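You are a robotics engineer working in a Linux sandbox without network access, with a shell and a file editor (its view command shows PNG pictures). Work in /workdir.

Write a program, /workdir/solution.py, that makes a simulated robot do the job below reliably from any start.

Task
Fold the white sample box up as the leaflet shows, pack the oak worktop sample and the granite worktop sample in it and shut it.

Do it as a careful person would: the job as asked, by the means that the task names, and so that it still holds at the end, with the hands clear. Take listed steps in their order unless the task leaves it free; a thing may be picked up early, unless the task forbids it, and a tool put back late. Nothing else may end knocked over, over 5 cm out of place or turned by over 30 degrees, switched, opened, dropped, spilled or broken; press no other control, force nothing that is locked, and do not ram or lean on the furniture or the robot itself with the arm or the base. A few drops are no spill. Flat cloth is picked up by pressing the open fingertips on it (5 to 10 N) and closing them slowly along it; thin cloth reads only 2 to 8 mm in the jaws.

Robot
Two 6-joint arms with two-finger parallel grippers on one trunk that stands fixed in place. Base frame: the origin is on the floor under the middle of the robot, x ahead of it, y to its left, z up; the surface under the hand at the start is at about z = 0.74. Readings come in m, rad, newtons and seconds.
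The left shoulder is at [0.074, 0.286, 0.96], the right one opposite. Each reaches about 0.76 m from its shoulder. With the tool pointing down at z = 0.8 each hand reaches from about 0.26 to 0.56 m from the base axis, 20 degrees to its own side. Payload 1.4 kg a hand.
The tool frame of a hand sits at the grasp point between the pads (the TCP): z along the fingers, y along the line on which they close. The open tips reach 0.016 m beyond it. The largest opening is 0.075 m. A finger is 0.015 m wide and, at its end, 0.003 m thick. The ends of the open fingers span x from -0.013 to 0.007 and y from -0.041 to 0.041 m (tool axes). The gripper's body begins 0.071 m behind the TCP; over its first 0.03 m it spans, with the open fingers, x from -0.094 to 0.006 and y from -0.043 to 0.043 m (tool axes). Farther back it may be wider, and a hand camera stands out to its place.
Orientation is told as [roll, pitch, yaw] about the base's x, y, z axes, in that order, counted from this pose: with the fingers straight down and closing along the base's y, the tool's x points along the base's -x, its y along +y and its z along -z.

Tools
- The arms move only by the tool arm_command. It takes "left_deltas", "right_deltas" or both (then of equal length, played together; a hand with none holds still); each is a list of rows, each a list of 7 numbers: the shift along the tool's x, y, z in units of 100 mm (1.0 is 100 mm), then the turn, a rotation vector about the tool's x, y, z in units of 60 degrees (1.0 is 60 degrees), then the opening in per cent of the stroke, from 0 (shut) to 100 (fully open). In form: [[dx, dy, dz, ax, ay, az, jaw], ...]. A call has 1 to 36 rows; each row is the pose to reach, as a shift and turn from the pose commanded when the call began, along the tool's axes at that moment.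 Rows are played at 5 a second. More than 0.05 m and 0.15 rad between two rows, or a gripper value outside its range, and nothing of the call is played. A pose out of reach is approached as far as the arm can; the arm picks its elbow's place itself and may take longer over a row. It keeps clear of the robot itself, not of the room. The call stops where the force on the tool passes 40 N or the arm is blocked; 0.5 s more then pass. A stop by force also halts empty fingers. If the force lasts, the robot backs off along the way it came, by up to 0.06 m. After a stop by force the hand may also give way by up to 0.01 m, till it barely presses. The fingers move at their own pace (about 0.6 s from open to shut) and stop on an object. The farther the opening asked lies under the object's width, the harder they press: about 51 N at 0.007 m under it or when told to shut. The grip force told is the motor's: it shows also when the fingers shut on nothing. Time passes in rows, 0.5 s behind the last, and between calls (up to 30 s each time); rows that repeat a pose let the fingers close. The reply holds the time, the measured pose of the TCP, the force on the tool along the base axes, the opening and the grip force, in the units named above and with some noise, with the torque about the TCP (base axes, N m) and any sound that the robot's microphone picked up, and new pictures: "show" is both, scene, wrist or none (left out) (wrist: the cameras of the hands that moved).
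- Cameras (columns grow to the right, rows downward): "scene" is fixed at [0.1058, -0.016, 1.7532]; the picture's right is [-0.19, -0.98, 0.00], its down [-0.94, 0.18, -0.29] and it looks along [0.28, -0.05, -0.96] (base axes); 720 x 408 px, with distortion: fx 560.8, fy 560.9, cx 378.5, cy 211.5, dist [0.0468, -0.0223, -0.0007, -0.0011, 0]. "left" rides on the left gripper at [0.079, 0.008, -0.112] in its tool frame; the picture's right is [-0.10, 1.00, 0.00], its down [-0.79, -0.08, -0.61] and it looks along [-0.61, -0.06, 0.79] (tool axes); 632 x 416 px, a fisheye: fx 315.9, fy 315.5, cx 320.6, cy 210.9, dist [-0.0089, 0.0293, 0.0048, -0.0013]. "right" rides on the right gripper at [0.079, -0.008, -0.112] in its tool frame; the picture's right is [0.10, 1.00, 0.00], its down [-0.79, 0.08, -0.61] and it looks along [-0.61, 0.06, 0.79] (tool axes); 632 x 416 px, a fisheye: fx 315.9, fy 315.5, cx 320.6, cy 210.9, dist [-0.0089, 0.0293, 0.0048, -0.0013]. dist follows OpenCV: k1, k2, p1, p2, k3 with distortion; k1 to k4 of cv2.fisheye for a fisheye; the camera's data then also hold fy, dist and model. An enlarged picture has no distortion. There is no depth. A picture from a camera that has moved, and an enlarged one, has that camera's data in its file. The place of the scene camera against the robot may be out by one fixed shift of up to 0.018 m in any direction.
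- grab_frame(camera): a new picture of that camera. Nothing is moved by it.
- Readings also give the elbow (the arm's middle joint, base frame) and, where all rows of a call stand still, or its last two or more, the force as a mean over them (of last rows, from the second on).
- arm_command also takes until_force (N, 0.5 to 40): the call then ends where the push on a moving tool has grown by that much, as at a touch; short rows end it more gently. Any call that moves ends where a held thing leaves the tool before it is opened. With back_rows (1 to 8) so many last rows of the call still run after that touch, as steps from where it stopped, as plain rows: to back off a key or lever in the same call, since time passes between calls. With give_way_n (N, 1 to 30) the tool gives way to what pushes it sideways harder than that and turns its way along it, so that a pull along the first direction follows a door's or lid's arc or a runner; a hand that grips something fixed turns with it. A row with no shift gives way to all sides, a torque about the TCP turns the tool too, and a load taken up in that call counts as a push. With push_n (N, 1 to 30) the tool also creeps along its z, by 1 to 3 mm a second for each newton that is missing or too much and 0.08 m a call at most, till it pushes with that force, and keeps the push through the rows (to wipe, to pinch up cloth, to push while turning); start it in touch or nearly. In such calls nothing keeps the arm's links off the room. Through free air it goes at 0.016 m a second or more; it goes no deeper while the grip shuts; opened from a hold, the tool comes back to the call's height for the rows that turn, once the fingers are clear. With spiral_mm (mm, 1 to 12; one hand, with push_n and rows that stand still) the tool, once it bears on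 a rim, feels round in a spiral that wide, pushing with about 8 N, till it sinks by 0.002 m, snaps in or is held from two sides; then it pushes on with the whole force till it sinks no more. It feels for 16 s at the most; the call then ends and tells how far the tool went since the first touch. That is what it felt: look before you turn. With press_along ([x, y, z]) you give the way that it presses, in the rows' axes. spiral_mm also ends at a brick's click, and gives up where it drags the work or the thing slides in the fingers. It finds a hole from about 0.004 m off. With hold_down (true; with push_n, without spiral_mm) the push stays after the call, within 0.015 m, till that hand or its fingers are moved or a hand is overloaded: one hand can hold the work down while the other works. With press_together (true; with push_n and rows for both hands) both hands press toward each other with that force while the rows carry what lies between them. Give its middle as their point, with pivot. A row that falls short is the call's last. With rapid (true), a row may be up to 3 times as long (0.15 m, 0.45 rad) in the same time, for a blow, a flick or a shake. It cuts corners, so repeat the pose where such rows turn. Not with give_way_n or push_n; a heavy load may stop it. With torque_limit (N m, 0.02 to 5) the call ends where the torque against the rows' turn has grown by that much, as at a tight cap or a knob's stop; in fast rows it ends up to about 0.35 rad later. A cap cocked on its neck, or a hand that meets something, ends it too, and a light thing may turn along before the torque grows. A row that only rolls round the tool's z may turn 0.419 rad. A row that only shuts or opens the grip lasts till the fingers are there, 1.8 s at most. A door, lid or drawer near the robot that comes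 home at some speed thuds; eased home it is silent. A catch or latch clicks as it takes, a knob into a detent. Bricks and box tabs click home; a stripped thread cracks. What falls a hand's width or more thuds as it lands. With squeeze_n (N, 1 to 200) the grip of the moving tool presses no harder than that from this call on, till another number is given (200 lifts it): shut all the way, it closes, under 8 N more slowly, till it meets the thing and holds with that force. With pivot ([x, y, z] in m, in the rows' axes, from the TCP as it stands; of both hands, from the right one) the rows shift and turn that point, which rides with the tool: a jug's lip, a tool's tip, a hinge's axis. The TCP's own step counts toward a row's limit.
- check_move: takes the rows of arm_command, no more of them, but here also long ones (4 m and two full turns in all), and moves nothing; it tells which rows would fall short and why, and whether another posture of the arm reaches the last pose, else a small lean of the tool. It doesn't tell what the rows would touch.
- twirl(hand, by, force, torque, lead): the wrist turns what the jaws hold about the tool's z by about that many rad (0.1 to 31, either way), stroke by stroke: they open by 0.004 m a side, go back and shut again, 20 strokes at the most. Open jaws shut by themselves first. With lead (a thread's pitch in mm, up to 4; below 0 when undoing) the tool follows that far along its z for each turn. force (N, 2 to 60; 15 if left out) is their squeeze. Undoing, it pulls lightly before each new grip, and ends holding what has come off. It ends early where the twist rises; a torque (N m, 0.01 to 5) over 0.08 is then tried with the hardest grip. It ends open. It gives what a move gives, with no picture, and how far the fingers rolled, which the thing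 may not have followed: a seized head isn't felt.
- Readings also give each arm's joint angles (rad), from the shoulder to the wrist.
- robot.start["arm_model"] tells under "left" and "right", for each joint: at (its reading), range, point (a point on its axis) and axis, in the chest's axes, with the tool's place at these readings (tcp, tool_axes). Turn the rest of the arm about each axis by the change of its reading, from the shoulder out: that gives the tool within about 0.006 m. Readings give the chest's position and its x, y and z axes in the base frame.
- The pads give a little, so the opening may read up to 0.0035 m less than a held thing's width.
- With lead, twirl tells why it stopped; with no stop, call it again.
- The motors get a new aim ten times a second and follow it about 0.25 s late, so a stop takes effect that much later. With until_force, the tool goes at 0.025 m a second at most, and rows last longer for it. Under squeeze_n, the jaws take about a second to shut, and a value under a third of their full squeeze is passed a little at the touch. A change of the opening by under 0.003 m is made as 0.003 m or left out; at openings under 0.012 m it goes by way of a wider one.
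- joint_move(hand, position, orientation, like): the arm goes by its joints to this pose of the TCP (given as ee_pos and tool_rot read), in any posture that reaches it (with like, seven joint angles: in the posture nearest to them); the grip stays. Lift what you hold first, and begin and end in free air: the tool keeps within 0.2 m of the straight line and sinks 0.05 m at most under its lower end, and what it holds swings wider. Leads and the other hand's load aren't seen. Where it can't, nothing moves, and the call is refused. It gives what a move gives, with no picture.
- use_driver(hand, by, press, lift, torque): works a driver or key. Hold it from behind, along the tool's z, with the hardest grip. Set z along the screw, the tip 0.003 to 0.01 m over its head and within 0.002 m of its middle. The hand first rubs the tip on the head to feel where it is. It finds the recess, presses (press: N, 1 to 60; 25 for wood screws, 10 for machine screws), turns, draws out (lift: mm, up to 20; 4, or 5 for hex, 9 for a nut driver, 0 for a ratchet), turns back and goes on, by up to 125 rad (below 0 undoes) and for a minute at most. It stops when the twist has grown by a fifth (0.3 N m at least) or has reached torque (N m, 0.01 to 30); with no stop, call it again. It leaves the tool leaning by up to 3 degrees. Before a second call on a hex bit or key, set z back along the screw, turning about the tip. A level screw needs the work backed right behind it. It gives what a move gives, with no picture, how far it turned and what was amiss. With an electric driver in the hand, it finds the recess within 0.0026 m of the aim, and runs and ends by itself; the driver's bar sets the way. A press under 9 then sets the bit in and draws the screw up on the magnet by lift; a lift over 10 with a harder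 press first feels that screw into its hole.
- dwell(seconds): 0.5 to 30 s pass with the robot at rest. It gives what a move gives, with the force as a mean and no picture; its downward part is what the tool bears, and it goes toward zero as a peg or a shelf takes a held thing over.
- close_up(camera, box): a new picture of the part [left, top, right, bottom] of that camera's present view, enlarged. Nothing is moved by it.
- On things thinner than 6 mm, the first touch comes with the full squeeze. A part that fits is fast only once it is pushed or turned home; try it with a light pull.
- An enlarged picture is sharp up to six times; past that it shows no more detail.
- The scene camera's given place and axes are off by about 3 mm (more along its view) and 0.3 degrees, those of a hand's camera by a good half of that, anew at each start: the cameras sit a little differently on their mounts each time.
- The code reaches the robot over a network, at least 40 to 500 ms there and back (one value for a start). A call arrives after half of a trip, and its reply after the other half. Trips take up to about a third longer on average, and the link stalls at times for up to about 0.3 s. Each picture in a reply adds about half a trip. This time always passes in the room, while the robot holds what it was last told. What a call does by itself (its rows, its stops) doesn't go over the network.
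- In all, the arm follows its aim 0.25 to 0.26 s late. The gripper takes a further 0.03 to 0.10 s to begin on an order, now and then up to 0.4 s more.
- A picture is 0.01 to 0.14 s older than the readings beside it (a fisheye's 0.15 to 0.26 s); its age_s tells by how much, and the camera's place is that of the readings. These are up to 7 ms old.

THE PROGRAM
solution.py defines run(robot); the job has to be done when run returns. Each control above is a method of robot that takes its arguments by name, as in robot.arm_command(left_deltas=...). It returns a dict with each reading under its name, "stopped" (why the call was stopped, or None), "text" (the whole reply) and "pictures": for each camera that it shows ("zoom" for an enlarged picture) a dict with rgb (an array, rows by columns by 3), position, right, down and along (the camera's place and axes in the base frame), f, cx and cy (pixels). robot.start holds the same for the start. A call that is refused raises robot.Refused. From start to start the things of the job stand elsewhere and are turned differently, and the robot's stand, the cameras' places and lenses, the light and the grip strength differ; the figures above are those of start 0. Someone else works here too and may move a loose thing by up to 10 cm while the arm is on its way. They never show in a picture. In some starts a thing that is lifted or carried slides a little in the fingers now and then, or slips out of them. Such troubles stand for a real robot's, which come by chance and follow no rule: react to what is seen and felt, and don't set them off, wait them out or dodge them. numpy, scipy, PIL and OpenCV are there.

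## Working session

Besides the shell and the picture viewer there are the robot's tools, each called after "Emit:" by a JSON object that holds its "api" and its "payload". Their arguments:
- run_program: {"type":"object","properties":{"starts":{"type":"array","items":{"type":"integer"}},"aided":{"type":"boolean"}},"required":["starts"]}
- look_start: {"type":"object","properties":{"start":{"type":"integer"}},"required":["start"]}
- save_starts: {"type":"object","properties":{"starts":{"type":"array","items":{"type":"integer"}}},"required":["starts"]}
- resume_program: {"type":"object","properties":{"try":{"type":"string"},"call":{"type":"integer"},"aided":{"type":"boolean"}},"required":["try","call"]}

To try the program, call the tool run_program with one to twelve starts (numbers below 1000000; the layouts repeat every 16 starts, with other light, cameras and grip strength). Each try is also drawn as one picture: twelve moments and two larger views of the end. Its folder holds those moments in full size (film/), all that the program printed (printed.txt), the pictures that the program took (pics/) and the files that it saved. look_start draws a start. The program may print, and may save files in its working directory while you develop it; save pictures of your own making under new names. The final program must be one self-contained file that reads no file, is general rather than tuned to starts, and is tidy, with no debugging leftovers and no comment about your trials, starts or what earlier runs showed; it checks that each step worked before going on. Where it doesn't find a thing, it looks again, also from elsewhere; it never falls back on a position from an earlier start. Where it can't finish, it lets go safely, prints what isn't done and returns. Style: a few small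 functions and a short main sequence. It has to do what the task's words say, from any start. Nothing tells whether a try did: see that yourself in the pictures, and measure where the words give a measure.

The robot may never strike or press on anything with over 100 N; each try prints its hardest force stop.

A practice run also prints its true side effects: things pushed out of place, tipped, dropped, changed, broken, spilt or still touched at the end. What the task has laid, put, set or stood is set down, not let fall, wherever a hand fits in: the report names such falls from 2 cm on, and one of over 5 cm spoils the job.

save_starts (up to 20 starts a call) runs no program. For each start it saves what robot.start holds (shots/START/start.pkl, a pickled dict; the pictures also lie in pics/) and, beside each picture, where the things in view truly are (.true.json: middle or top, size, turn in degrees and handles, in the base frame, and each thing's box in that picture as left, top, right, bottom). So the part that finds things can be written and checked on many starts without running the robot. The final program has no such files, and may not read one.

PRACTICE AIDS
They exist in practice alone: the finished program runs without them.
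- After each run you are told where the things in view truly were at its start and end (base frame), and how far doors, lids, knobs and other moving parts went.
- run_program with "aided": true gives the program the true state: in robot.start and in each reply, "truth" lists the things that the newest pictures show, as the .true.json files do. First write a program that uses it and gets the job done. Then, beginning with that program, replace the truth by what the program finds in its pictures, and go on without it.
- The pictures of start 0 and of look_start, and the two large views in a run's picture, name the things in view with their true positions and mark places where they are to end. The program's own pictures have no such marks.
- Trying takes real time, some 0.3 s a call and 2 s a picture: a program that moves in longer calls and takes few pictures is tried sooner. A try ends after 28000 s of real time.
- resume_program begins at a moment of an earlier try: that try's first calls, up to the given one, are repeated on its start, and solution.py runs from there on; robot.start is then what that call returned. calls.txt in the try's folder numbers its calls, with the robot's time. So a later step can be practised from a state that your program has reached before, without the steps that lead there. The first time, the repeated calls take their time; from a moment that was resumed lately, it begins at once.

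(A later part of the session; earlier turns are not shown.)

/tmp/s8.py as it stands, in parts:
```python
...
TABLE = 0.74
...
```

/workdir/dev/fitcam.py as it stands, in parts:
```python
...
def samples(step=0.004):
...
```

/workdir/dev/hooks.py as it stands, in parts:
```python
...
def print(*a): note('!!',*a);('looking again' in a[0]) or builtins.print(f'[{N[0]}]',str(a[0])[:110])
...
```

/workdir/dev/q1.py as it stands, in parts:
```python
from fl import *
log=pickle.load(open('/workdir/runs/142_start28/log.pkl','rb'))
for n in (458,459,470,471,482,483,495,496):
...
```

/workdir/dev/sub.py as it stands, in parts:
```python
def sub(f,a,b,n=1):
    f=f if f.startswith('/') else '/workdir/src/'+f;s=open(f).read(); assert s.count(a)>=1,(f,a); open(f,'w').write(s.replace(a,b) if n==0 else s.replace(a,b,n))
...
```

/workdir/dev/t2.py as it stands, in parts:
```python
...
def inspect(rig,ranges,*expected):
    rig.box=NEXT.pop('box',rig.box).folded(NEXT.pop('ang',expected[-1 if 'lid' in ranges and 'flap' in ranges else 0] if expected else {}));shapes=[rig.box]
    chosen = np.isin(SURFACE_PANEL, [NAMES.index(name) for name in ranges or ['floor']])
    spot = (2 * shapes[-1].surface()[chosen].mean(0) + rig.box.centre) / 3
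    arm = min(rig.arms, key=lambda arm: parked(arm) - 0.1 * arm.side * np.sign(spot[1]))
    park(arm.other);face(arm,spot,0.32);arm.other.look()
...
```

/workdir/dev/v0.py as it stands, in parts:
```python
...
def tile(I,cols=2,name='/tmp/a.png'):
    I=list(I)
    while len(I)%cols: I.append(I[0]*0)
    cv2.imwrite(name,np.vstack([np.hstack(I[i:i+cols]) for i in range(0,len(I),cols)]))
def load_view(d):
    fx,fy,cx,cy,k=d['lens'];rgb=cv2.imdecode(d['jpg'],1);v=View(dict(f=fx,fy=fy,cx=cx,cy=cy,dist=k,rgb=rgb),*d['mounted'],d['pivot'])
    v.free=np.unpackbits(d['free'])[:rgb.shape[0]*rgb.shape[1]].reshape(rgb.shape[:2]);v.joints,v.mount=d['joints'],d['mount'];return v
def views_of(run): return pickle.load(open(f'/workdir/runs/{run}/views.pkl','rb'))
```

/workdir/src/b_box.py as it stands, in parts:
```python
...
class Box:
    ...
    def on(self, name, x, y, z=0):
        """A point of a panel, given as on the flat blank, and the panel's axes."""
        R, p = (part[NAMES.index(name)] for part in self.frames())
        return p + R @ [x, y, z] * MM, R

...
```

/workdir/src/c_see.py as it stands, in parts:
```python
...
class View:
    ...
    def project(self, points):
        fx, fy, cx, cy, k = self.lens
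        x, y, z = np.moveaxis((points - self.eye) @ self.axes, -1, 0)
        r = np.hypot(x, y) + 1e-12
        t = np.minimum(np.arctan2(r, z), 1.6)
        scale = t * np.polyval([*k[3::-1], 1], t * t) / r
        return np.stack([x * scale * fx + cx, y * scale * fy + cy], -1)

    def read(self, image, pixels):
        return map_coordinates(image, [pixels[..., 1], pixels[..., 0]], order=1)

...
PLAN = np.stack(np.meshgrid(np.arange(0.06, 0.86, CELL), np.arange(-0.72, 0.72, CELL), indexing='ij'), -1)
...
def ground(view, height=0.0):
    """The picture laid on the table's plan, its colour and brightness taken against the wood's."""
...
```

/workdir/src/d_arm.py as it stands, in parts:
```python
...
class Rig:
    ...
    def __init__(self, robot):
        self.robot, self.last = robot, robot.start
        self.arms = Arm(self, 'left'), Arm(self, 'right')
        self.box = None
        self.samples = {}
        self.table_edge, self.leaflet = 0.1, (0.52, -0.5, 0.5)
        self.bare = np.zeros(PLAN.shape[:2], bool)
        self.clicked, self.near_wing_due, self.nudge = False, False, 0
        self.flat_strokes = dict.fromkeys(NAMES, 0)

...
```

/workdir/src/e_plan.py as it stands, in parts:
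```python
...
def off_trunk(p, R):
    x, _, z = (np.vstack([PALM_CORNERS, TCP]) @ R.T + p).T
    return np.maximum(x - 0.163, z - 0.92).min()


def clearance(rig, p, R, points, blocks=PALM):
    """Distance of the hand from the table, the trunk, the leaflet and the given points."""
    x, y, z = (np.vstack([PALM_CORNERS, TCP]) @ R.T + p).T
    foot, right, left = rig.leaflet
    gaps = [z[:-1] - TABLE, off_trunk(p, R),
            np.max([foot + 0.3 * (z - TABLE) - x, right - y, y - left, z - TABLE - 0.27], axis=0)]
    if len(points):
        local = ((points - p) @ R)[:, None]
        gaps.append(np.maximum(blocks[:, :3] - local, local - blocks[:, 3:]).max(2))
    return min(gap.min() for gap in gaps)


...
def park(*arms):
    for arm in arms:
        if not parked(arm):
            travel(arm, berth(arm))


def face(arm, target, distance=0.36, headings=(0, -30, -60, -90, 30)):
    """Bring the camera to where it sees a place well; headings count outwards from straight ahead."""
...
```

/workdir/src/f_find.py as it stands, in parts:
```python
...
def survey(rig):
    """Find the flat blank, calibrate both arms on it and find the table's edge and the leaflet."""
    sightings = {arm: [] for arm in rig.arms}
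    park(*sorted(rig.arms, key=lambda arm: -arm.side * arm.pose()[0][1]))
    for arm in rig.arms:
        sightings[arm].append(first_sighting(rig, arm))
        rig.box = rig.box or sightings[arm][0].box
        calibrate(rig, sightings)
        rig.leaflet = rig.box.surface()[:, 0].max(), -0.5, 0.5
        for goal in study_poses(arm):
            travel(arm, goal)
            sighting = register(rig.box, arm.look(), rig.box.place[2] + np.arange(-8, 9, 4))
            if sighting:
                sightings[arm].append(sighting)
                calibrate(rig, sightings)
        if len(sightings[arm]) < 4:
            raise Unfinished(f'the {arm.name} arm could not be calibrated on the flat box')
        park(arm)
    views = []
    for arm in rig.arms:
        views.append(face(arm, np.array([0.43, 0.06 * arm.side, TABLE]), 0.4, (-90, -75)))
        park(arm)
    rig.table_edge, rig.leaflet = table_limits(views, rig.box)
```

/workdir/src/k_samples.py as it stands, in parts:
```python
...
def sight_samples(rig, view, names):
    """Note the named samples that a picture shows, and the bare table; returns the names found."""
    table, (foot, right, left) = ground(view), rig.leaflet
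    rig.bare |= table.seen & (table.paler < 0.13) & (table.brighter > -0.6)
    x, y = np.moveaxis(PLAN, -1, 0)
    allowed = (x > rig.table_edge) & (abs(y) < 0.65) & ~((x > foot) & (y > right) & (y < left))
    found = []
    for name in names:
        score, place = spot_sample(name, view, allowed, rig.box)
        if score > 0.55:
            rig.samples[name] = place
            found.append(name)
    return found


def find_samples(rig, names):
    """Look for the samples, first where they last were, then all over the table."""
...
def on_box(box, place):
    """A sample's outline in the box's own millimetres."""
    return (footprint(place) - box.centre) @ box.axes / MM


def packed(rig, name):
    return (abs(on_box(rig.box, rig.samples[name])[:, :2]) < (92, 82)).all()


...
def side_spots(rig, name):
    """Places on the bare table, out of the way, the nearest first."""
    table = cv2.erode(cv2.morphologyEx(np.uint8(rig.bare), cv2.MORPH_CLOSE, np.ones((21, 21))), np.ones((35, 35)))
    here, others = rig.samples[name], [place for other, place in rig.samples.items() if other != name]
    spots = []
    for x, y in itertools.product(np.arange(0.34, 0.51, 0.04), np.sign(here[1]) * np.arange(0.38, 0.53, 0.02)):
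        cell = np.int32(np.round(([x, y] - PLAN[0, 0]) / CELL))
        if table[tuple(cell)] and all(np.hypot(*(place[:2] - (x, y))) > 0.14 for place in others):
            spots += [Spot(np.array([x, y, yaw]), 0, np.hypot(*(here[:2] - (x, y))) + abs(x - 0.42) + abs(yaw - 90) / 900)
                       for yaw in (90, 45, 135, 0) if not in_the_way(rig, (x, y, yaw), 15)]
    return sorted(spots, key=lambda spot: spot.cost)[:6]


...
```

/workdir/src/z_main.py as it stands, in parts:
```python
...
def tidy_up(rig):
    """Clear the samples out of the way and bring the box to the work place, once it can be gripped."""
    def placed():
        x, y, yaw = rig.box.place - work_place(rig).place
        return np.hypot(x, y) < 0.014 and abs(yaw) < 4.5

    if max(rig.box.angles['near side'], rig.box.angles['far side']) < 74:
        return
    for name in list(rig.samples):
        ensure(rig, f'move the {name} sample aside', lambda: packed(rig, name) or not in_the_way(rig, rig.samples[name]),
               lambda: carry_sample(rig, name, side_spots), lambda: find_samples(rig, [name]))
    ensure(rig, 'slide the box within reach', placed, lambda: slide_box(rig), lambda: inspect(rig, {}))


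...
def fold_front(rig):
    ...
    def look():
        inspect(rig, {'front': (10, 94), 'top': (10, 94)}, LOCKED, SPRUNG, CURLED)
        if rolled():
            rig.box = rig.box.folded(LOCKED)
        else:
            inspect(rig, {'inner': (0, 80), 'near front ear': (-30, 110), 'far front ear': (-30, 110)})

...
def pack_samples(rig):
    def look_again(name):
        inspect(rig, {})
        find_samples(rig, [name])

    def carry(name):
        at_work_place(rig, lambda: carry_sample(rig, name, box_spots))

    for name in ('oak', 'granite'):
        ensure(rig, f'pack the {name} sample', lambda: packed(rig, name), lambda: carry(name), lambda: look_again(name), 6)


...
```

```bash
cd /workdir/dev; sed -n 1,60p ../src/c_see.py; sed -n 168,268p ../src/c_see.py
```

```text
# -------------------------------------------------------------------- seeing

FINGER = np.array([[-14, -1, 18], [8, -1, 18], [-14, 6, 18], [8, 6, 18], [9, -1, -71], [9, 27, -71],
                   [9, 28, -52], [-80, -1, -71], [-80, 27, -71], [-45, -1, -35]]) * MM


class View:
    """A picture of a hand camera, with the camera's place and what the hands hide."""

    def __init__(self, picture, position, axes, pivot, hands=()):
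        self.lens = picture['f'], picture['fy'], picture['cx'], picture['cy'], picture['dist']
        self.rgb, self.pivot, self.mounted = picture['rgb'], pivot, (position, axes)
        self.correct(np.zeros(6))
        light = np.log(cv2.GaussianBlur(self.rgb.astype('f4'), (0, 0), 0.9) + 12)
        self.brightness, self.chroma = light[..., 1], light[..., 2] - light[..., 0]
        whiteness = light[..., 2] - 0.55 * light[..., 0]
        self.slope = np.gradient(whiteness)[::-1]
        self.free = np.zeros(self.chroma.shape, np.uint8)
        self.free[3:-3, 3:-3] = 1
        for points in hands:
            cv2.fillConvexPoly(self.free, cv2.convexHull(np.int32(self.project(points))), 0)

    def correct(self, error):
        """Put the camera off its reckoned place by a shift and a turn about the hand."""
        position, axes = self.mounted
        turn = rotation(error[3:])
        self.error, self.axes = error, turn @ axes
        self.eye = turn @ (position - self.pivot) + self.pivot + error[:3]

    def project(self, points):
        fx, fy, cx, cy, k = self.lens
        x, y, z = np.moveaxis((points - self.eye) @ self.axes, -1, 0)
        r = np.hypot(x, y) + 1e-12
        t = np.minimum(np.arctan2(r, z), 1.6)
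        scale = t * np.polyval([*k[3::-1], 1], t * t) / r
        return np.stack([x * scale * fx + cx, y * scale * fy + cy], -1)

    def read(self, image, pixels):
        return map_coordinates(image, [pixels[..., 1], pixels[..., 0]], order=1)

    def sees(self, pixels):
        return self.read(self.free.astype('f4'), pixels) > 0.99

    def contrast(self, pixels, normals, reach):
        """Offsets along the normals, and how sharply the whiteness falls at each."""
        offsets = np.arange(-reach, reach + 0.1, 0.5)
        line = pixels[:, None] + normals[:, None] * offsets[:, None]
        fall = -sum(self.read(self.slope[i], line) * normals[:, i, None] for i in (0, 1))
        return offsets, fall * self.sees(line)


Edges = namedtuple('Edges', 'panels points pixels normals')
CLEAR_EDGE = 0.05


def visible_edges(box, view):
    """Points where white card should end in the picture, at a cut edge or against the table."""
    R, p = box.frames()
    middle = box.carry(RIM_PANEL, RIM)
    outward, face = np.einsum('nij,nj->ni', R[RIM_PANEL], RIM_NORMAL), R[RIM_PANEL, :, 2]


CELL = 4 * MM
PLAN = np.stack(np.meshgrid(np.arange(0.06, 0.86, CELL), np.arange(-0.72, 0.72, CELL), indexing='ij'), -1)
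Ground = namedtuple('Ground', 'seen paler brighter grain')


def ground(view, height=0.0):
    """The picture laid on the table's plan, its colour and brightness taken against the wood's."""
    pixels = view.project(np.dstack([PLAN, np.full(PLAN.shape[:2], TABLE + height)]))
    seen = view.sees(pixels) & (np.linalg.norm(PLAN - view.eye[:2], axis=2) < 2 * (view.eye[2] - TABLE))
    detail = np.abs(view.brightness - cv2.medianBlur(view.brightness, 5))
    chroma, brightness, grain = (view.read(image, pixels) for image in (view.chroma, view.brightness, detail))
    usable = seen & (brightness > np.percentile(brightness[seen], 80) - 0.6)
    wood = usable & (chroma < np.percentile(chroma[usable], 20) + 0.12)
    return Ground(seen, chroma - np.median(chroma[wood]), brightness - np.median(brightness[wood]), grain)


def ramp(value, low, high):
    return np.clip((value - low) / (high - low), 0, 1)


def matches(feature, seen, silhouette, yaws):
    """Places (score, x, y, yaw) where a shape is filled with the feature and its surround is not."""
    image, found = np.float32((feature - 0.5) * seen), []
    for yaw in yaws:
        shape = silhouette(yaw)
        ring = cv2.dilate(shape, np.ones((9, 9))) - shape
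        score = cv2.filter2D(image, -1, shape / shape.sum() - ring / ring.sum(), borderType=cv2.BORDER_CONSTANT)
        found.append((score.max(), *PLAN[np.unravel_index(score.argmax(), score.shape)], yaw))
    return sorted(found, reverse=True)


def box_silhouette(box, eye, yaw):
    """The box turned to this yaw, as it covers the table round its middle when seen from the eye."""
    turned = Box(*box.place[:2], yaw, box.angles)
    R, p = turned.frames()
    shape = np.zeros((201, 201), np.float32)
    for k, panel in enumerate(PANELS.values()):
        points = np.array(panel.outline) * MM @ R[k, :, :2].T + p[k]
        flat = eye + (points - eye) * (eye[2] - TABLE) / np.maximum(eye[2] - points[:, 2:], 0.05)
        cv2.fillPoly(shape, [np.int32(np.round((flat - box.centre)[:, 1::-1] / CELL + 100))], 1)
    return shape


def locate(box, view, yaws):
    """Look for the box all over a picture; returns a few likely places, the best first."""
    table = ground(view)
    card = ramp(table.paler, 0.08, 0.22) * ramp(table.brighter, -0.6, -0.3)
    likely = []
    for _, *place in matches(card, table.seen, lambda yaw: box_silhouette(box, view.eye, yaw), yaws):
        if len(likely) < 4 and all(cos(place[2] - other.place[2]) < cos(8) for other in likely):
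            likely.append(Box(*place, box.angles))
    return likely


SAMPLE = np.array([100, 52, 20]) * MM


def sample_silhouette(yaw):
    x, y, _ = np.moveaxis(np.dstack([*np.mgrid[-20:21, -20:21], np.zeros((41, 41))]) * CELL @ about(UP, yaw), -1, 0)
    return np.float32(ramp(SAMPLE[0] / 2 - abs(x), -CELL, CELL / 2) * ramp(SAMPLE[1] / 2 - abs(y), -CELL, CELL / 2))


def spot_sample(name, view, allowed, box):
    """The score and the place (x, y, yaw) of what looks most like the sample, on the table or in the box."""
    height = 0.6 * SAMPLE[2]
    table, near = ground(view, height), np.linalg.norm(PLAN - box.centre[:2], axis=2) < 0.35
    card = np.full(near.shape, np.inf)
    card[near] = box.depths(view.eye, np.c_[PLAN[near], np.full(near.sum(), TABLE + height)]).min(0)
    if name == 'oak':
        feature = ramp(0.15 * np.isfinite(card) - table.paler, 0.05, 0.2) * ramp(table.brighter, -1.5, -1.1)
    else:
        paler, brighter, grain = (cv2.blur(image, (3, 3)) for image in table[1:])
        feature = ramp(paler, 0.05, 0.2) * ramp(-brighter, 0.0, 0.25) * ramp(grain, 0.012, 0.03)
    score, *place = matches(feature, table.seen & allowed & (card > 1), sample_silhouette, range(0, 180, 3))[0]
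    return score, np.array(place)


def table_limits(views, box):
    """The x of the table's near edge, and the x and the span in y of the leaflet's foot."""
    flat = np.dstack([PLAN - box.centre[:2], np.zeros(PLAN.shape[:2])]) @ box.axes
    covered = cv2.dilate(np.uint8(panel_at(flat) >= 0), np.ones((5, 5))) > 0
    tables = [ground(view) for view in views]
    seen = sum(t.seen & ~covered for t in tables)
    bare = sum(t.seen & ~covered & (t.paler < 0.13) & (t.brighter > -0.5) for t in tables)
    x, y = PLAN[:, 0, 0], PLAN[0, :, 1]
    middle = abs(y) < 0.45
    off = (seen[:, middle].sum(1) > 30) & (2 * bare[:, middle].sum(1) < seen[:, middle].sum(1))
    edge = x[off & (x < box.centre[0])].max(initial=0.1)
    pale = np.uint8((2 * bare < seen) & (x[:, None] > box.centre[0]))
    _, labels, stats, _ = cv2.connectedComponentsWithStats(cv2.morphologyEx(pale, cv2.MORPH_OPEN, np.ones((7, 7))))
    widths = [(stats[k, cv2.CC_STAT_WIDTH], k) for k in np.unique(labels[:, abs(y - box.centre[1]) < 0.15])[1:]]
    if not widths:
        return edge, (x[-1], 0, 0)
    leaflet = labels == max(widths)[1]
    foot = x[leaflet.any(1)].min()
    span = y[leaflet[x < foot + 0.06].any(0)]
    return edge, (foot, min(span.min(), span.max() - 0.42), max(span.max(), span.min() + 0.42))
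```

```bash
cd /workdir/dev; cat > q2.py <<'E'
from v0 import *
runs={0:'142_start0',1:'132_start1',2:'142_start2',3:'142_start3',4:'142_start4',5:'142_start21',6:'142_start6',7:'142_start23',8:'132_start8',9:'142_start9',10:'132_start10',11:'142_start11',12:'142_start28',13:'142_start13',14:'132_start14',15:'142_start15'}
X,Y=np.meshgrid(np.arange(0.9,0.1,-0.004),np.arange(0.9,0.28,-0.004),indexing='ij')
I=[]
for k,r in runs.items():
    V=[d for d in views_of(r) if d['hand']=='left' and 'find_samples' in d['tag']];v=load_view(V[0]);J=[]
    for z in (0.74,0.88):
        px=v.project(np.dstack([X,Y,X*0+z])).astype('f4');im=cv2.remap(v.rgb[...,::-1].copy(),px[...,0],px[...,1],cv2.INTER_LINEAR)
        for y in (0.5,0.6,0.7): c=int((0.9-y)/0.004);im[::4,c]=(255,0,0)
        cv2.putText(im,f'{k} {z}',(2,12),0,0.45,(0,0,255));J.append(im)
    I.append(np.hstack(J))
tile(I,4)
E
python3 q2.py
```

```text
(no output)
```

View /tmp/a.png

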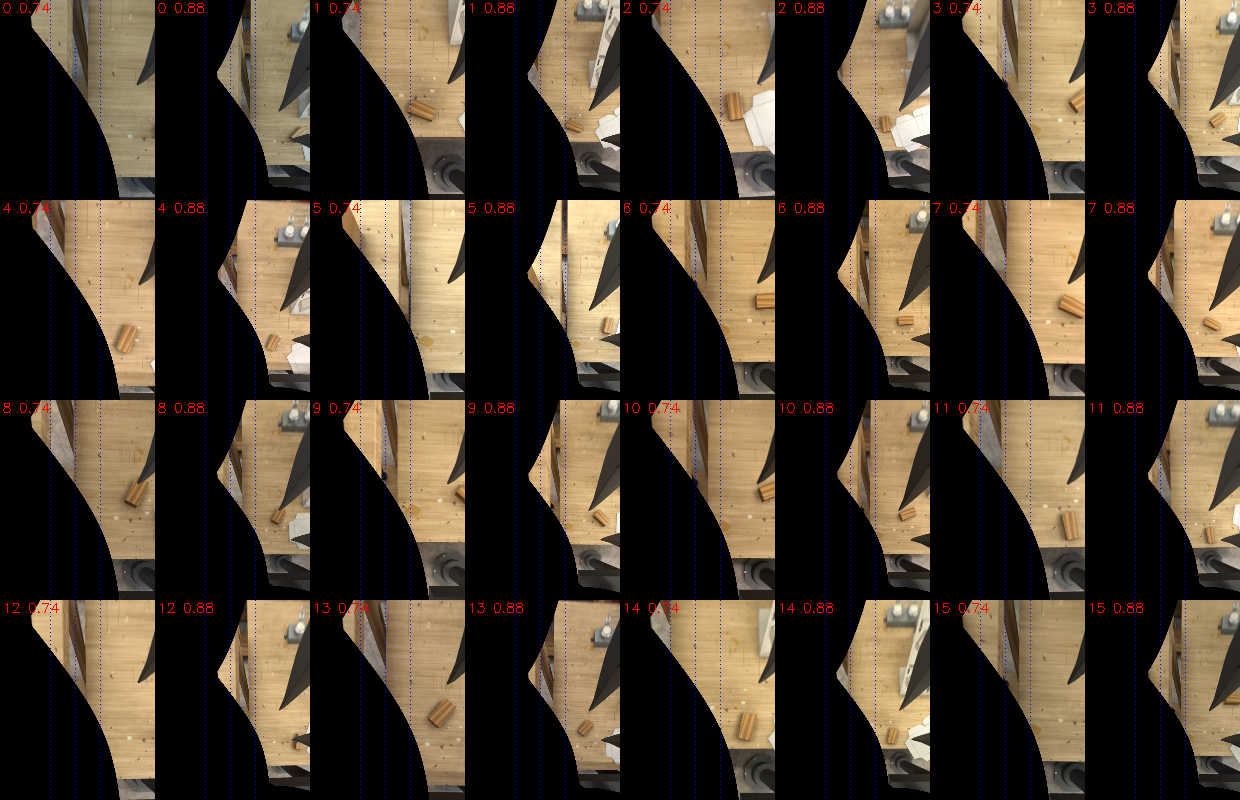

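```bash
cd /workdir/dev; cat > q2.py <<'E'
from v0 import *
runs={0:'142_start0',1:'132_start1',2:'142_start2',3:'142_start3',4:'142_start4',5:'142_start21',6:'142_start6',7:'142_start23',8:'132_start8',9:'142_start9',10:'132_start10',11:'142_start11',12:'142_start28',13:'142_start13',14:'132_start14',15:'142_start15'}
E=[.21,.36,.32,.27,.16,.22,.26,.27,.26,.3,.25,.3,.21,.21,.3,.21]
def table_side(view, side, edge,b=-0.4,share=0.6):
    table, y = ground(view), PLAN[0, :, 1] * side
    seen = table.seen & (PLAN[..., 0] > edge + 0.03)
    wood = seen & (table.paler < 0.13) & (table.brighter > b)
    return side * y[(y > 0.42) & (wood.sum(0) < np.maximum(10, (1-share) * seen.sum(0)))].min(initial=0.72)
I=[]
for k,r in runs.items():
    out=[]
    for h,s in (('left',1),('right',-1)):
        V=[d for d in views_of(r) if d['hand']==h and 'find_samples' in d['tag'] and d['n']<75][:2]
        out+=[[round(float(table_side(load_view(d),s,E[k],b)),3) for b in (-0.6,-0.4,-0.3)] for d in V]
        if s<0: I.append(cv2.resize(load_view(V[0]).rgb[...,::-1],None,fx=.5,fy=.5))
    print(k,out)
tile(I,4)
E
python3 q2.py
```

```text
0 [[0.552, 0.552, 0.544], [0.72, 0.556, 0.556], [-0.72, -0.72, -0.72], [-0.72, -0.72, -0.72]]
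1 [[0.708, 0.708, 0.708], [0.712, 0.708, 0.708], [-0.624, -0.624, -0.624], [-0.628, -0.628, -0.628]]
2 [[0.72, 0.72, 0.72], [-0.596, -0.596, -0.596]]
3 [[0.552, 0.552, 0.548], [-0.72, -0.72, -0.72]]
4 [[0.644, 0.644, 0.636], [-0.688, -0.688, -0.688]]
5 [[0.5, 0.5, 0.5], [0.72, 0.72, 0.616], [-0.72, -0.72, -0.72], [-0.72, -0.72, -0.72]]
6 [[0.556, 0.556, 0.548], [-0.72, -0.72, -0.72]]
7 [[0.596, 0.592, 0.576], [-0.72, -0.72, -0.72]]
8 [[0.612, 0.608, 0.604], [-0.72, -0.72, -0.72]]
9 [[0.556, 0.552, 0.552], [0.72, 0.72, 0.72], [-0.7, -0.7, -0.7], [-0.72, -0.72, -0.72]]
10 [[0.552, 0.552, 0.552], [-0.72, -0.72, -0.72]]
11 [[0.62, 0.616, 0.616], [0.62, 0.62, 0.616], [-0.716, -0.716, -0.716], [-0.72, -0.72, -0.72]]
12 [[0.564, 0.56, 0.548], [0.72, 0.72, 0.556], [-0.72, -0.72, -0.72], [-0.72, -0.72, -0.72]]
13 [[0.6, 0.6, 0.588], [-0.72, -0.72, -0.72]]
14 [[0.704, 0.704, 0.7], [-0.624, -0.624, -0.624]]
15 [[0.548, 0.548, 0.54], [-0.72, -0.72, -0.72]]
```

View /tmp/a.png

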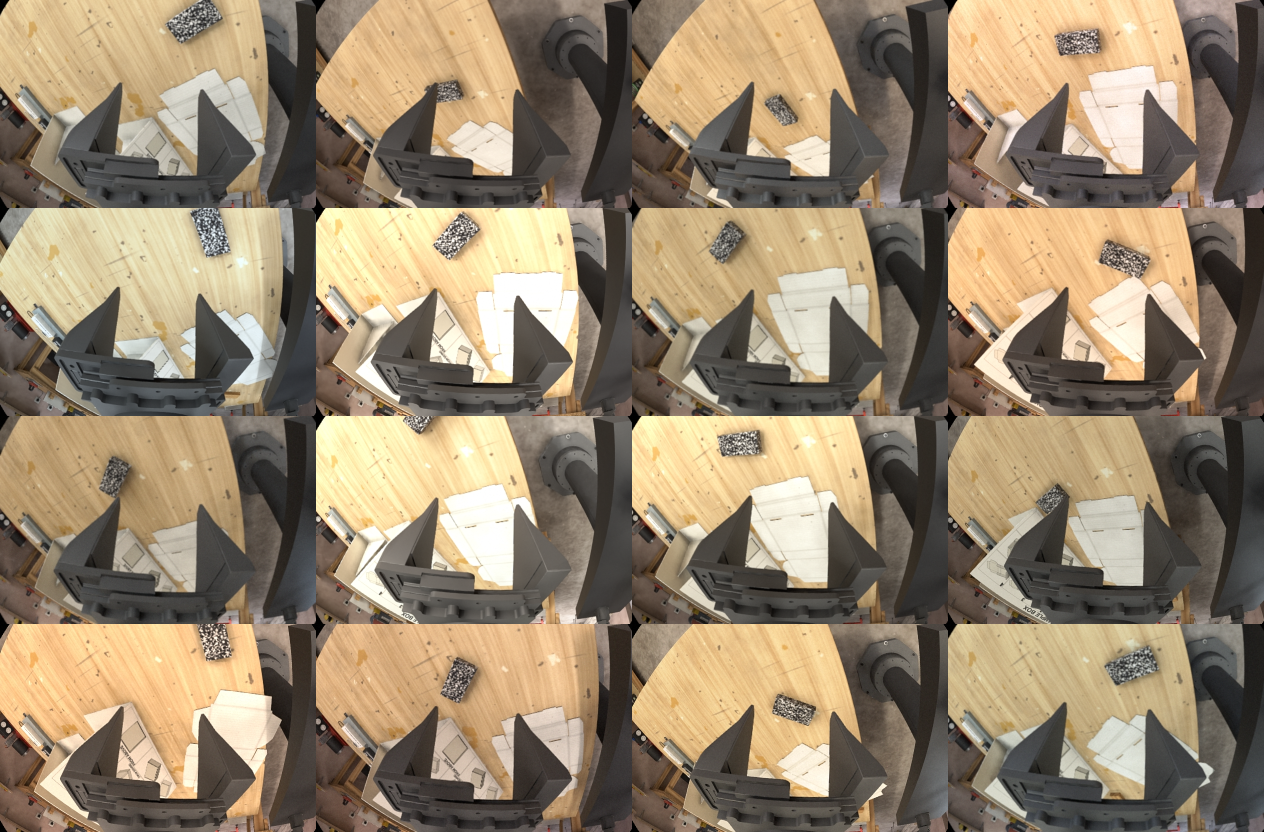

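```bash
cd /workdir/dev; python3 - <<'E'
exec(open('sub.py').read())
sub('c_see.py','''def table_limits(views, box):''','''def table_side(view, side, box):
    """The y at which the table ends on one side; what stands beyond may be higher."""
    table, y = ground(view), PLAN[0, :, 1] * side
    seen = table.seen & (PLAN[..., 0] > box.centre[0])
    wood = seen & (table.paler < 0.13) & (table.brighter > -0.45)
    return side * y[(y > 0.42) & (wood.sum(0) < np.maximum(10, 0.4 * seen.sum(0)))].min(initial=y.max())


def table_limits(views, box):''')
sub('f_find.py','''    views = []
    for arm in rig.arms:
        views.append(face(arm, np.array([0.43, 0.06 * arm.side, TABLE]), 0.4, (-90, -75)))
        park(arm)
''','''    views = []
    for arm in rig.arms:
        views.append(face(arm, np.array([0.43, 0.06 * arm.side, TABLE]), 0.4, (-90, -75)))
        beside = face(arm, np.array([0.45, 0.36 * arm.side, TABLE]), 0.38, (-60, -90, -30, 0))
        rig.table_sides[arm.side] = table_side(beside, arm.side, rig.box)
        park(arm)
''')
sub('f_find.py',"find the table's edge and the leaflet","find the table's edges and the leaflet")
sub('d_arm.py','''        self.samples = {}
        self.table_edge, self.leaflet = 0.1, (0.52, -0.5, 0.5)
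''','''        self.samples, self.packed = {}, {}
        self.table_edge, self.table_sides, self.leaflet = 0.1, {-1: -0.5, 1: 0.5}, (0.52, -0.5, 0.5)
''')
sub('e_plan.py','''    """Distance of the hand from the table, the trunk, the leaflet and the given points."""''','''    """Distance of the hand from the table, what stands beside it, the trunk, the leaflet and the given points."""''')
sub('e_plan.py','''    gaps = [z[:-1] - TABLE, off_trunk(p, R),
''','''    gaps = [z[:-1] - TABLE, off_trunk(p, R),
            np.maximum(np.minimum(y - rig.table_sides[-1], rig.table_sides[1] - y), z - TABLE - 0.16),
''')
sub('k_samples.py','''def packed(rig, name):
    return (abs(on_box(rig.box, rig.samples[name])[:, :2]) < (92, 82)).all()
''','''def check_packing(rig, name):
    """Look where a sample lies. In the box it is noted by the box's own x, as it moves with the box from then on."""
    inspect(rig, {})
    find_samples(rig, [name])
    outline = on_box(rig.box, rig.samples[name])
    if (abs(outline[:, :2]) < (92, 82)).all():
        rig.packed[name] = outline[:, 0].mean()
        del rig.samples[name]
''')
sub('k_samples.py','''    box = rig.box
    taken = [on_box(box, place)[:, 0].mean() for other, place in rig.samples.items() if other != name and packed(rig, other)]
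''','''    box, taken = rig.box, list(rig.packed.values())
''')
sub('k_samples.py',"(abs(y) < 0.65)","(y > rig.table_sides[-1]) & (y < rig.table_sides[1])")
sub('k_samples.py','''    allowed = (x > rig.table_edge) & (y > rig.table_sides[-1]) & (y < rig.table_sides[1]) & ~((x > foot) & (y > right) & (y < left))
''','''    allowed = (x > rig.table_edge) & (y > rig.table_sides[-1]) & (y < rig.table_sides[1])
    allowed &= ~((x > foot) & (y > right) & (y < left))
''')
sub('k_samples.py','''        if table[tuple(cell)] and all(np.hypot(*(place[:2] - (x, y))) > 0.14 for place in others):''','''        on_table = table[tuple(cell)] and rig.table_sides[-1] + 0.07 < y < rig.table_sides[1] - 0.07
        if on_table and all(np.hypot(*(place[:2] - (x, y))) > 0.14 for place in others):''')
sub('z_main.py',"lambda: packed(rig, name) or not in_the_way","lambda: not in_the_way")
sub('z_main.py','''    def look_again(name):
        inspect(rig, {})
        find_samples(rig, [name])

''','')
sub('z_main.py',"lambda: packed(rig, name), lambda: carry(name), lambda: look_again(name), 6)","lambda: name in rig.packed, lambda: carry(name),\n               lambda: check_packing(rig, name), 6)")
E
cat t2.py; grep -n "packed" ../src/*.py; python3 fl.py 142_start23 142_start6 142_start9 | cut -c1-200
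```

```text
exec(open('v0.py').read());exec(open('fake.py').read())
from geo import truth
import traceback
EDGE=[.21,.36,.32,.27,.16,.22,.26,.27,.26,.3,.25,.3,.21,.21,.3,.21];FOOT=[.55,.735,.68,.62,.555,.57,.61,.63,.585,.67,.655,.68,.56,.54,.68,.67]
V=len(sys.argv)>2;NEXT={};LOW=[]
def align(arm,steady=False): arm.rig.robot.calls+=1
def inspect(rig,ranges,*expected):
    rig.box=NEXT.pop('box',rig.box).folded(NEXT.pop('ang',expected[-1 if 'lid' in ranges and 'flap' in ranges else 0] if expected else {}));shapes=[rig.box]
    chosen = np.isin(SURFACE_PANEL, [NAMES.index(name) for name in ranges or ['floor']])
    spot = (2 * shapes[-1].surface()[chosen].mean(0) + rig.box.centre) / 3
    arm = min(rig.arms, key=lambda arm: parked(arm) - 0.1 * arm.side * np.sign(spot[1]))
    park(arm.other);face(arm,spot,0.32);arm.other.look()
def spot_sample(*a): return 0,0
def sight_samples(rig,view,names):
    for n in names: rig.samples[n]=TS[n].copy()
    return names
_lever=lever
def lever(rig,name):
    _lever(rig,name);a=rig.box.angles[name];NEXT['ang']={name:min(0.6*(stroke_path(CREASES[name.split()[-1]],a)[2][-1][0]-12),78 if 'side' in name else 92) if a>5 else 20}
_slide=slide_box
def slide_box(rig): _slide(rig);NEXT['box']=work_place(rig)
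_carry=carry_sample
def carry_sample(rig,name,spots):
    _carry(rig,name,spots);TS[name]=rig.samples[name].copy();LOW.append(f'{name}>{TS[name][:2].round(2).tolist()}')
    if name=='oak': rig.robot.w=0
_lock=drive_tabs
def drive_tabs(arm,flip): arm.rig.clicked=True;_lock(arm,flip)
_drag=drag_sample
def drag_sample(rig,name): _drag(rig,name);TS[name][:2]=rig.arms[int(TS[name][1]<0)].pose(TIP)[0][:2];LOW.append(f'drag{TS[name].round(2)}')
_choose=choose
def choose(options,busy=None):
    who=traceback.extract_stack()[-2].name;t=time.time()
    try: o=_choose(options,busy)
    except Setback: LOW.append('NO '+who);raise
    m=2-o.cost
    if V and who!='face': print('  ',who,o.arm.name,str(o.choice)[-70:],round(m,2),round(time.time()-t,1))
    if m<0.8: LOW.append(f'{who}:{m:.1f}')
    return o
_op=Arm.opening
Arm.opening=lambda s:51 if traceback.extract_stack()[-2].name=='carry_sample' else _op(s)
def let_go(rig): raise
for n in eval(sys.argv[1]):
    t=time.time();rig=Rig(Fake(n));C,yaw,T=truth(n);LOW.clear()
    rig.box=Box(*C[:2],(np.degrees(yaw)+90)%360-90);rig.table_edge=EDGE[n];rig.leaflet=(FOOT[n],C[1]-.25,C[1]+.25);rig.bare[:]=(PLAN[...,0]>EDGE[n])
    TS={k:np.r_[T[k+' worktop sample']['centre'][:2],T[k+' worktop sample']['yaw']] for k in('oak','granite')}
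    try: park(*rig.arms);find_samples(rig,('oak','granite'));fold_box(rig);pack_samples(rig);shut_box(rig);park(*rig.arms);r='ok'
    except (Unfinished,Setback) as e: r=str(e)+' '+str([f.name for f in traceback.extract_tb(sys.exc_info()[2])][-7:])
    print(n,r,LOW,rig.robot.calls,rig.robot.rows,round(time.time()-t),flush=True)
../src/d_arm.py:187:        self.samples, self.packed = {}, {}
../src/k_samples.py:57:        rig.packed[name] = outline[:, 0].mean()
../src/k_samples.py:97:    box, taken = rig.box, list(rig.packed.values())
../src/z_main.py:142:        ensure(rig, f'pack the {name} sample', lambda: name in rig.packed, lambda: carry(name),
../src/z_main.py:170:        print('The box is folded, packed and shut.')
== 142_start23
56 fs 10 r in(-16,-0.6) out(59,-5.0) o74 g0 F1,19 sk1 | r in(-18,-4.7) out(41,9.8) o61 g12 F7,18 sk0
137 ns 15 r in(-4,-0.5) out(70,-1.2) o74 g0 F-6,18 sk10 | r in(-10,1.2) out(47,16.8) o60 g9 F6,22 sk8
315 nw 0 l in(-14,-1.0) out(61,-3.1) o75 g0 F-0,16 sk1 | l in(-18,0.2) out(26,11.1) o45 g0 F7,20 sk1
323 nw 0 l in(-14,-1.3) out(61,-3.3) o75 g1 F-2,17 sk1 | l in(-19,0.0) out(22,10.1) o42 g0 F4,20 sk2
331 nw 0 l in(-13,-0.8) out(61,-2.8) o75 g1 F-1,16 sk1 | l in(-17,0.5) out(25,11.1) o44 g0 F4,18 sk1
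339 nw 0 l in(-14,-1.0) out(61,-3.1) o75 g0 F-1,16 sk1 | l in(-18,0.4) out(23,10.5) o42 g0 F4,19 sk1
347 nw 1 l in(-13,-1.1) out(62,-3.1) o75 g1 F-2,18 sk1 | l in(-19,0.5) out(24,11.1) o44 g0 F8,20 sk1
355 nw 0 l in(-14,-1.1) out(61,-3.2) o75 g1 F-1,17 sk1 | l in(-17,0.4) out(25,11.0) o42 g0 F3,18 sk2
363 nw 0 l in(-15,-0.7) out(60,-3.1) o75 g0 F-1,17 sk0 | l in(-19,0.7) out(24,11.2) o44 g0 F4,23 sk1
371 nw 0 l in(-13,-0.9) out(62,-3.2) o75 g0 F-1,17 sk1 | l in(-18,0.4) out(24,10.9) o44 g0 F8,21 sk2
379 nw 0 l in(-15,-0.6) out(60,-3.1) o75 g0 F-0,18 sk1 | l in(-18,1.1) out(24,11.6) o43 g0 F3,19 sk1
387 nw 0 l in(-14,-1.5) out(61,-3.7) o75 g1 F-1,16 sk1 | l in(-18,-0.0) out(27,11.0) o45 g0 F5,19 sk2
395 nw 0 l in(-14,-0.9) out(61,-2.9) o75 g1 F-2,15 sk1 | l in(-19,0.4) out(24,10.7) o44 g0 F6,19 sk2
403 nw 0 l in(-15,-1.3) out(60,-3.5) o75 g0 F-0,16 sk1 | l in(-16,-0.1) out(25,10.3) o43 g0 F3,18 sk1
418 nw 23 l in(-13,-0.8) out(61,-2.2) o74 g0 F-3,17 sk0 | l in(-17,0.3) out(39,15.5) o58 g9 F6,21 sk2
== 142_start6
55 fs 2 r in(-15,0.2) out(60,-4.0) o74 g0 F-2,18 sk1 | r in(-14,-2.9) out(30,7.4) o45 g0 F3,18 sk-0
63 fs 6 r in(-14,-0.7) out(60,-4.4) o74 g0 F-1,18 sk-0 | r in(-11,-3.7) out(37,8.2) o49 g9 F8,17 sk-1
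71 fs 16 r in(-13,-0.4) out(61,-3.7) o74 g0 F-7,18 sk0 | r in(-11,-2.3) out(41,11.1) o54 g9 F4,18 sk-1
145 ns 18 l in(-7,0.4) out(68,-0.6) o75 g0 F-2,20 sk-19 | l in(-11,1.9) out(48,17.7) o61 g9 F7,22 sk-18
315 nw 0 l in(-16,-0.1) out(60,-2.5) o75 g0 F1,16 sk1 | l in(-18,0.9) out(25,11.6) o44 g0 F7,19 sk1
323 nw 0 l in(-16,0.7) out(60,-2.0) o75 g0 F0,18 sk1 | l in(-19,2.3) out(22,12.4) o43 g0 F7,21 sk1
331 nw 0 l in(-15,1.1) out(60,-1.5) o75 g0 F-1,18 sk1 | l in(-16,2.3) out(25,12.8) o42 g0 F4,21 sk1
339 nw 3 l in(-15,0.0) out(60,-2.1) o75 g1 F1,19 sk1 | l in(-18,1.0) out(24,11.5) o43 g0 F4,22 sk1
347 nw 23 l in(-15,0.7) out(60,-1.9) o75 g0 F-1,18 sk1 | l in(-18,2.1) out(37,16.9) o57 g11 F8,22 sk2
385 fw 5 l in(-26,1.7) out(49,-2.5) o74 g0 F-3,19 sk-1 | l in(-22,-1.6) out(23,9.0) o46 g0 F6,19 sk-1
430 flap 21 l in(-16,1.3) out(58,-0.6) o74 g0 F-3,19 sk-1 | l in(-16,1.6) out(39,16.9) o57 g7 F3,22 sk-2
== 142_start9
62 ns 0 r in(-11,0.0) out(64,-3.0) o75 g0 F-1,16 sk29 | r in(-16,3.2) out(26,12.8) o43 g0 F6,19 sk29
70 ns 0 r in(-10,0.3) out(65,-3.0) o75 g1 F-2,16 sk29 | r in(-16,3.3) out(28,13.0) o45 g0 F9,20 sk29
78 ns 0 r in(-8,0.3) out(67,-2.3) o75 g0 F-1,17 sk29 | r in(-11,3.2) out(31,13.7) o44 g0 F5,20 sk29
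86 ns 0 r in(-8,-0.2) out(67,-2.5) o75 g0 F0,17 sk29 | r in(-12,3.2) out(32,14.2) o45 g0 F6,20 sk29
94 ns 0 r in(-9,0.5) out(66,-2.1) o75 g0 F0,16 sk29 | r in(-16,3.3) out(26,12.8) o43 g0 F8,19 sk29
102 ns 0 r in(-5,0.1) out(70,-1.5) o75 g0 F2,18 sk29 | r in(-9,2.9) out(35,14.1) o45 g0 F6,20 sk29
110 ns 17 r in(-6,0.5) out(69,-0.4) o75 g0 F-1,18 sk29 | r in(-10,3.3) out(45,18.4) o57 g12 F8,22 sk29
190 fs 2 r in(-17,1.6) out(57,-1.5) o74 g0 F-5,21 sk-18 | r in(-15,-1.2) out(27,9.2) o44 g0 F1,20 sk-19
201 fs 5 r in(-16,1.3) out(58,-1.5) o74 g0 F-4,21 sk-19
209 fs 11 r in(-16,1.8) out(58,-0.8) o74 g0 F-4,20 sk-19 | r in(-10,-0.8) out(42,13.4) o53 g9 F3,18 sk-19
```

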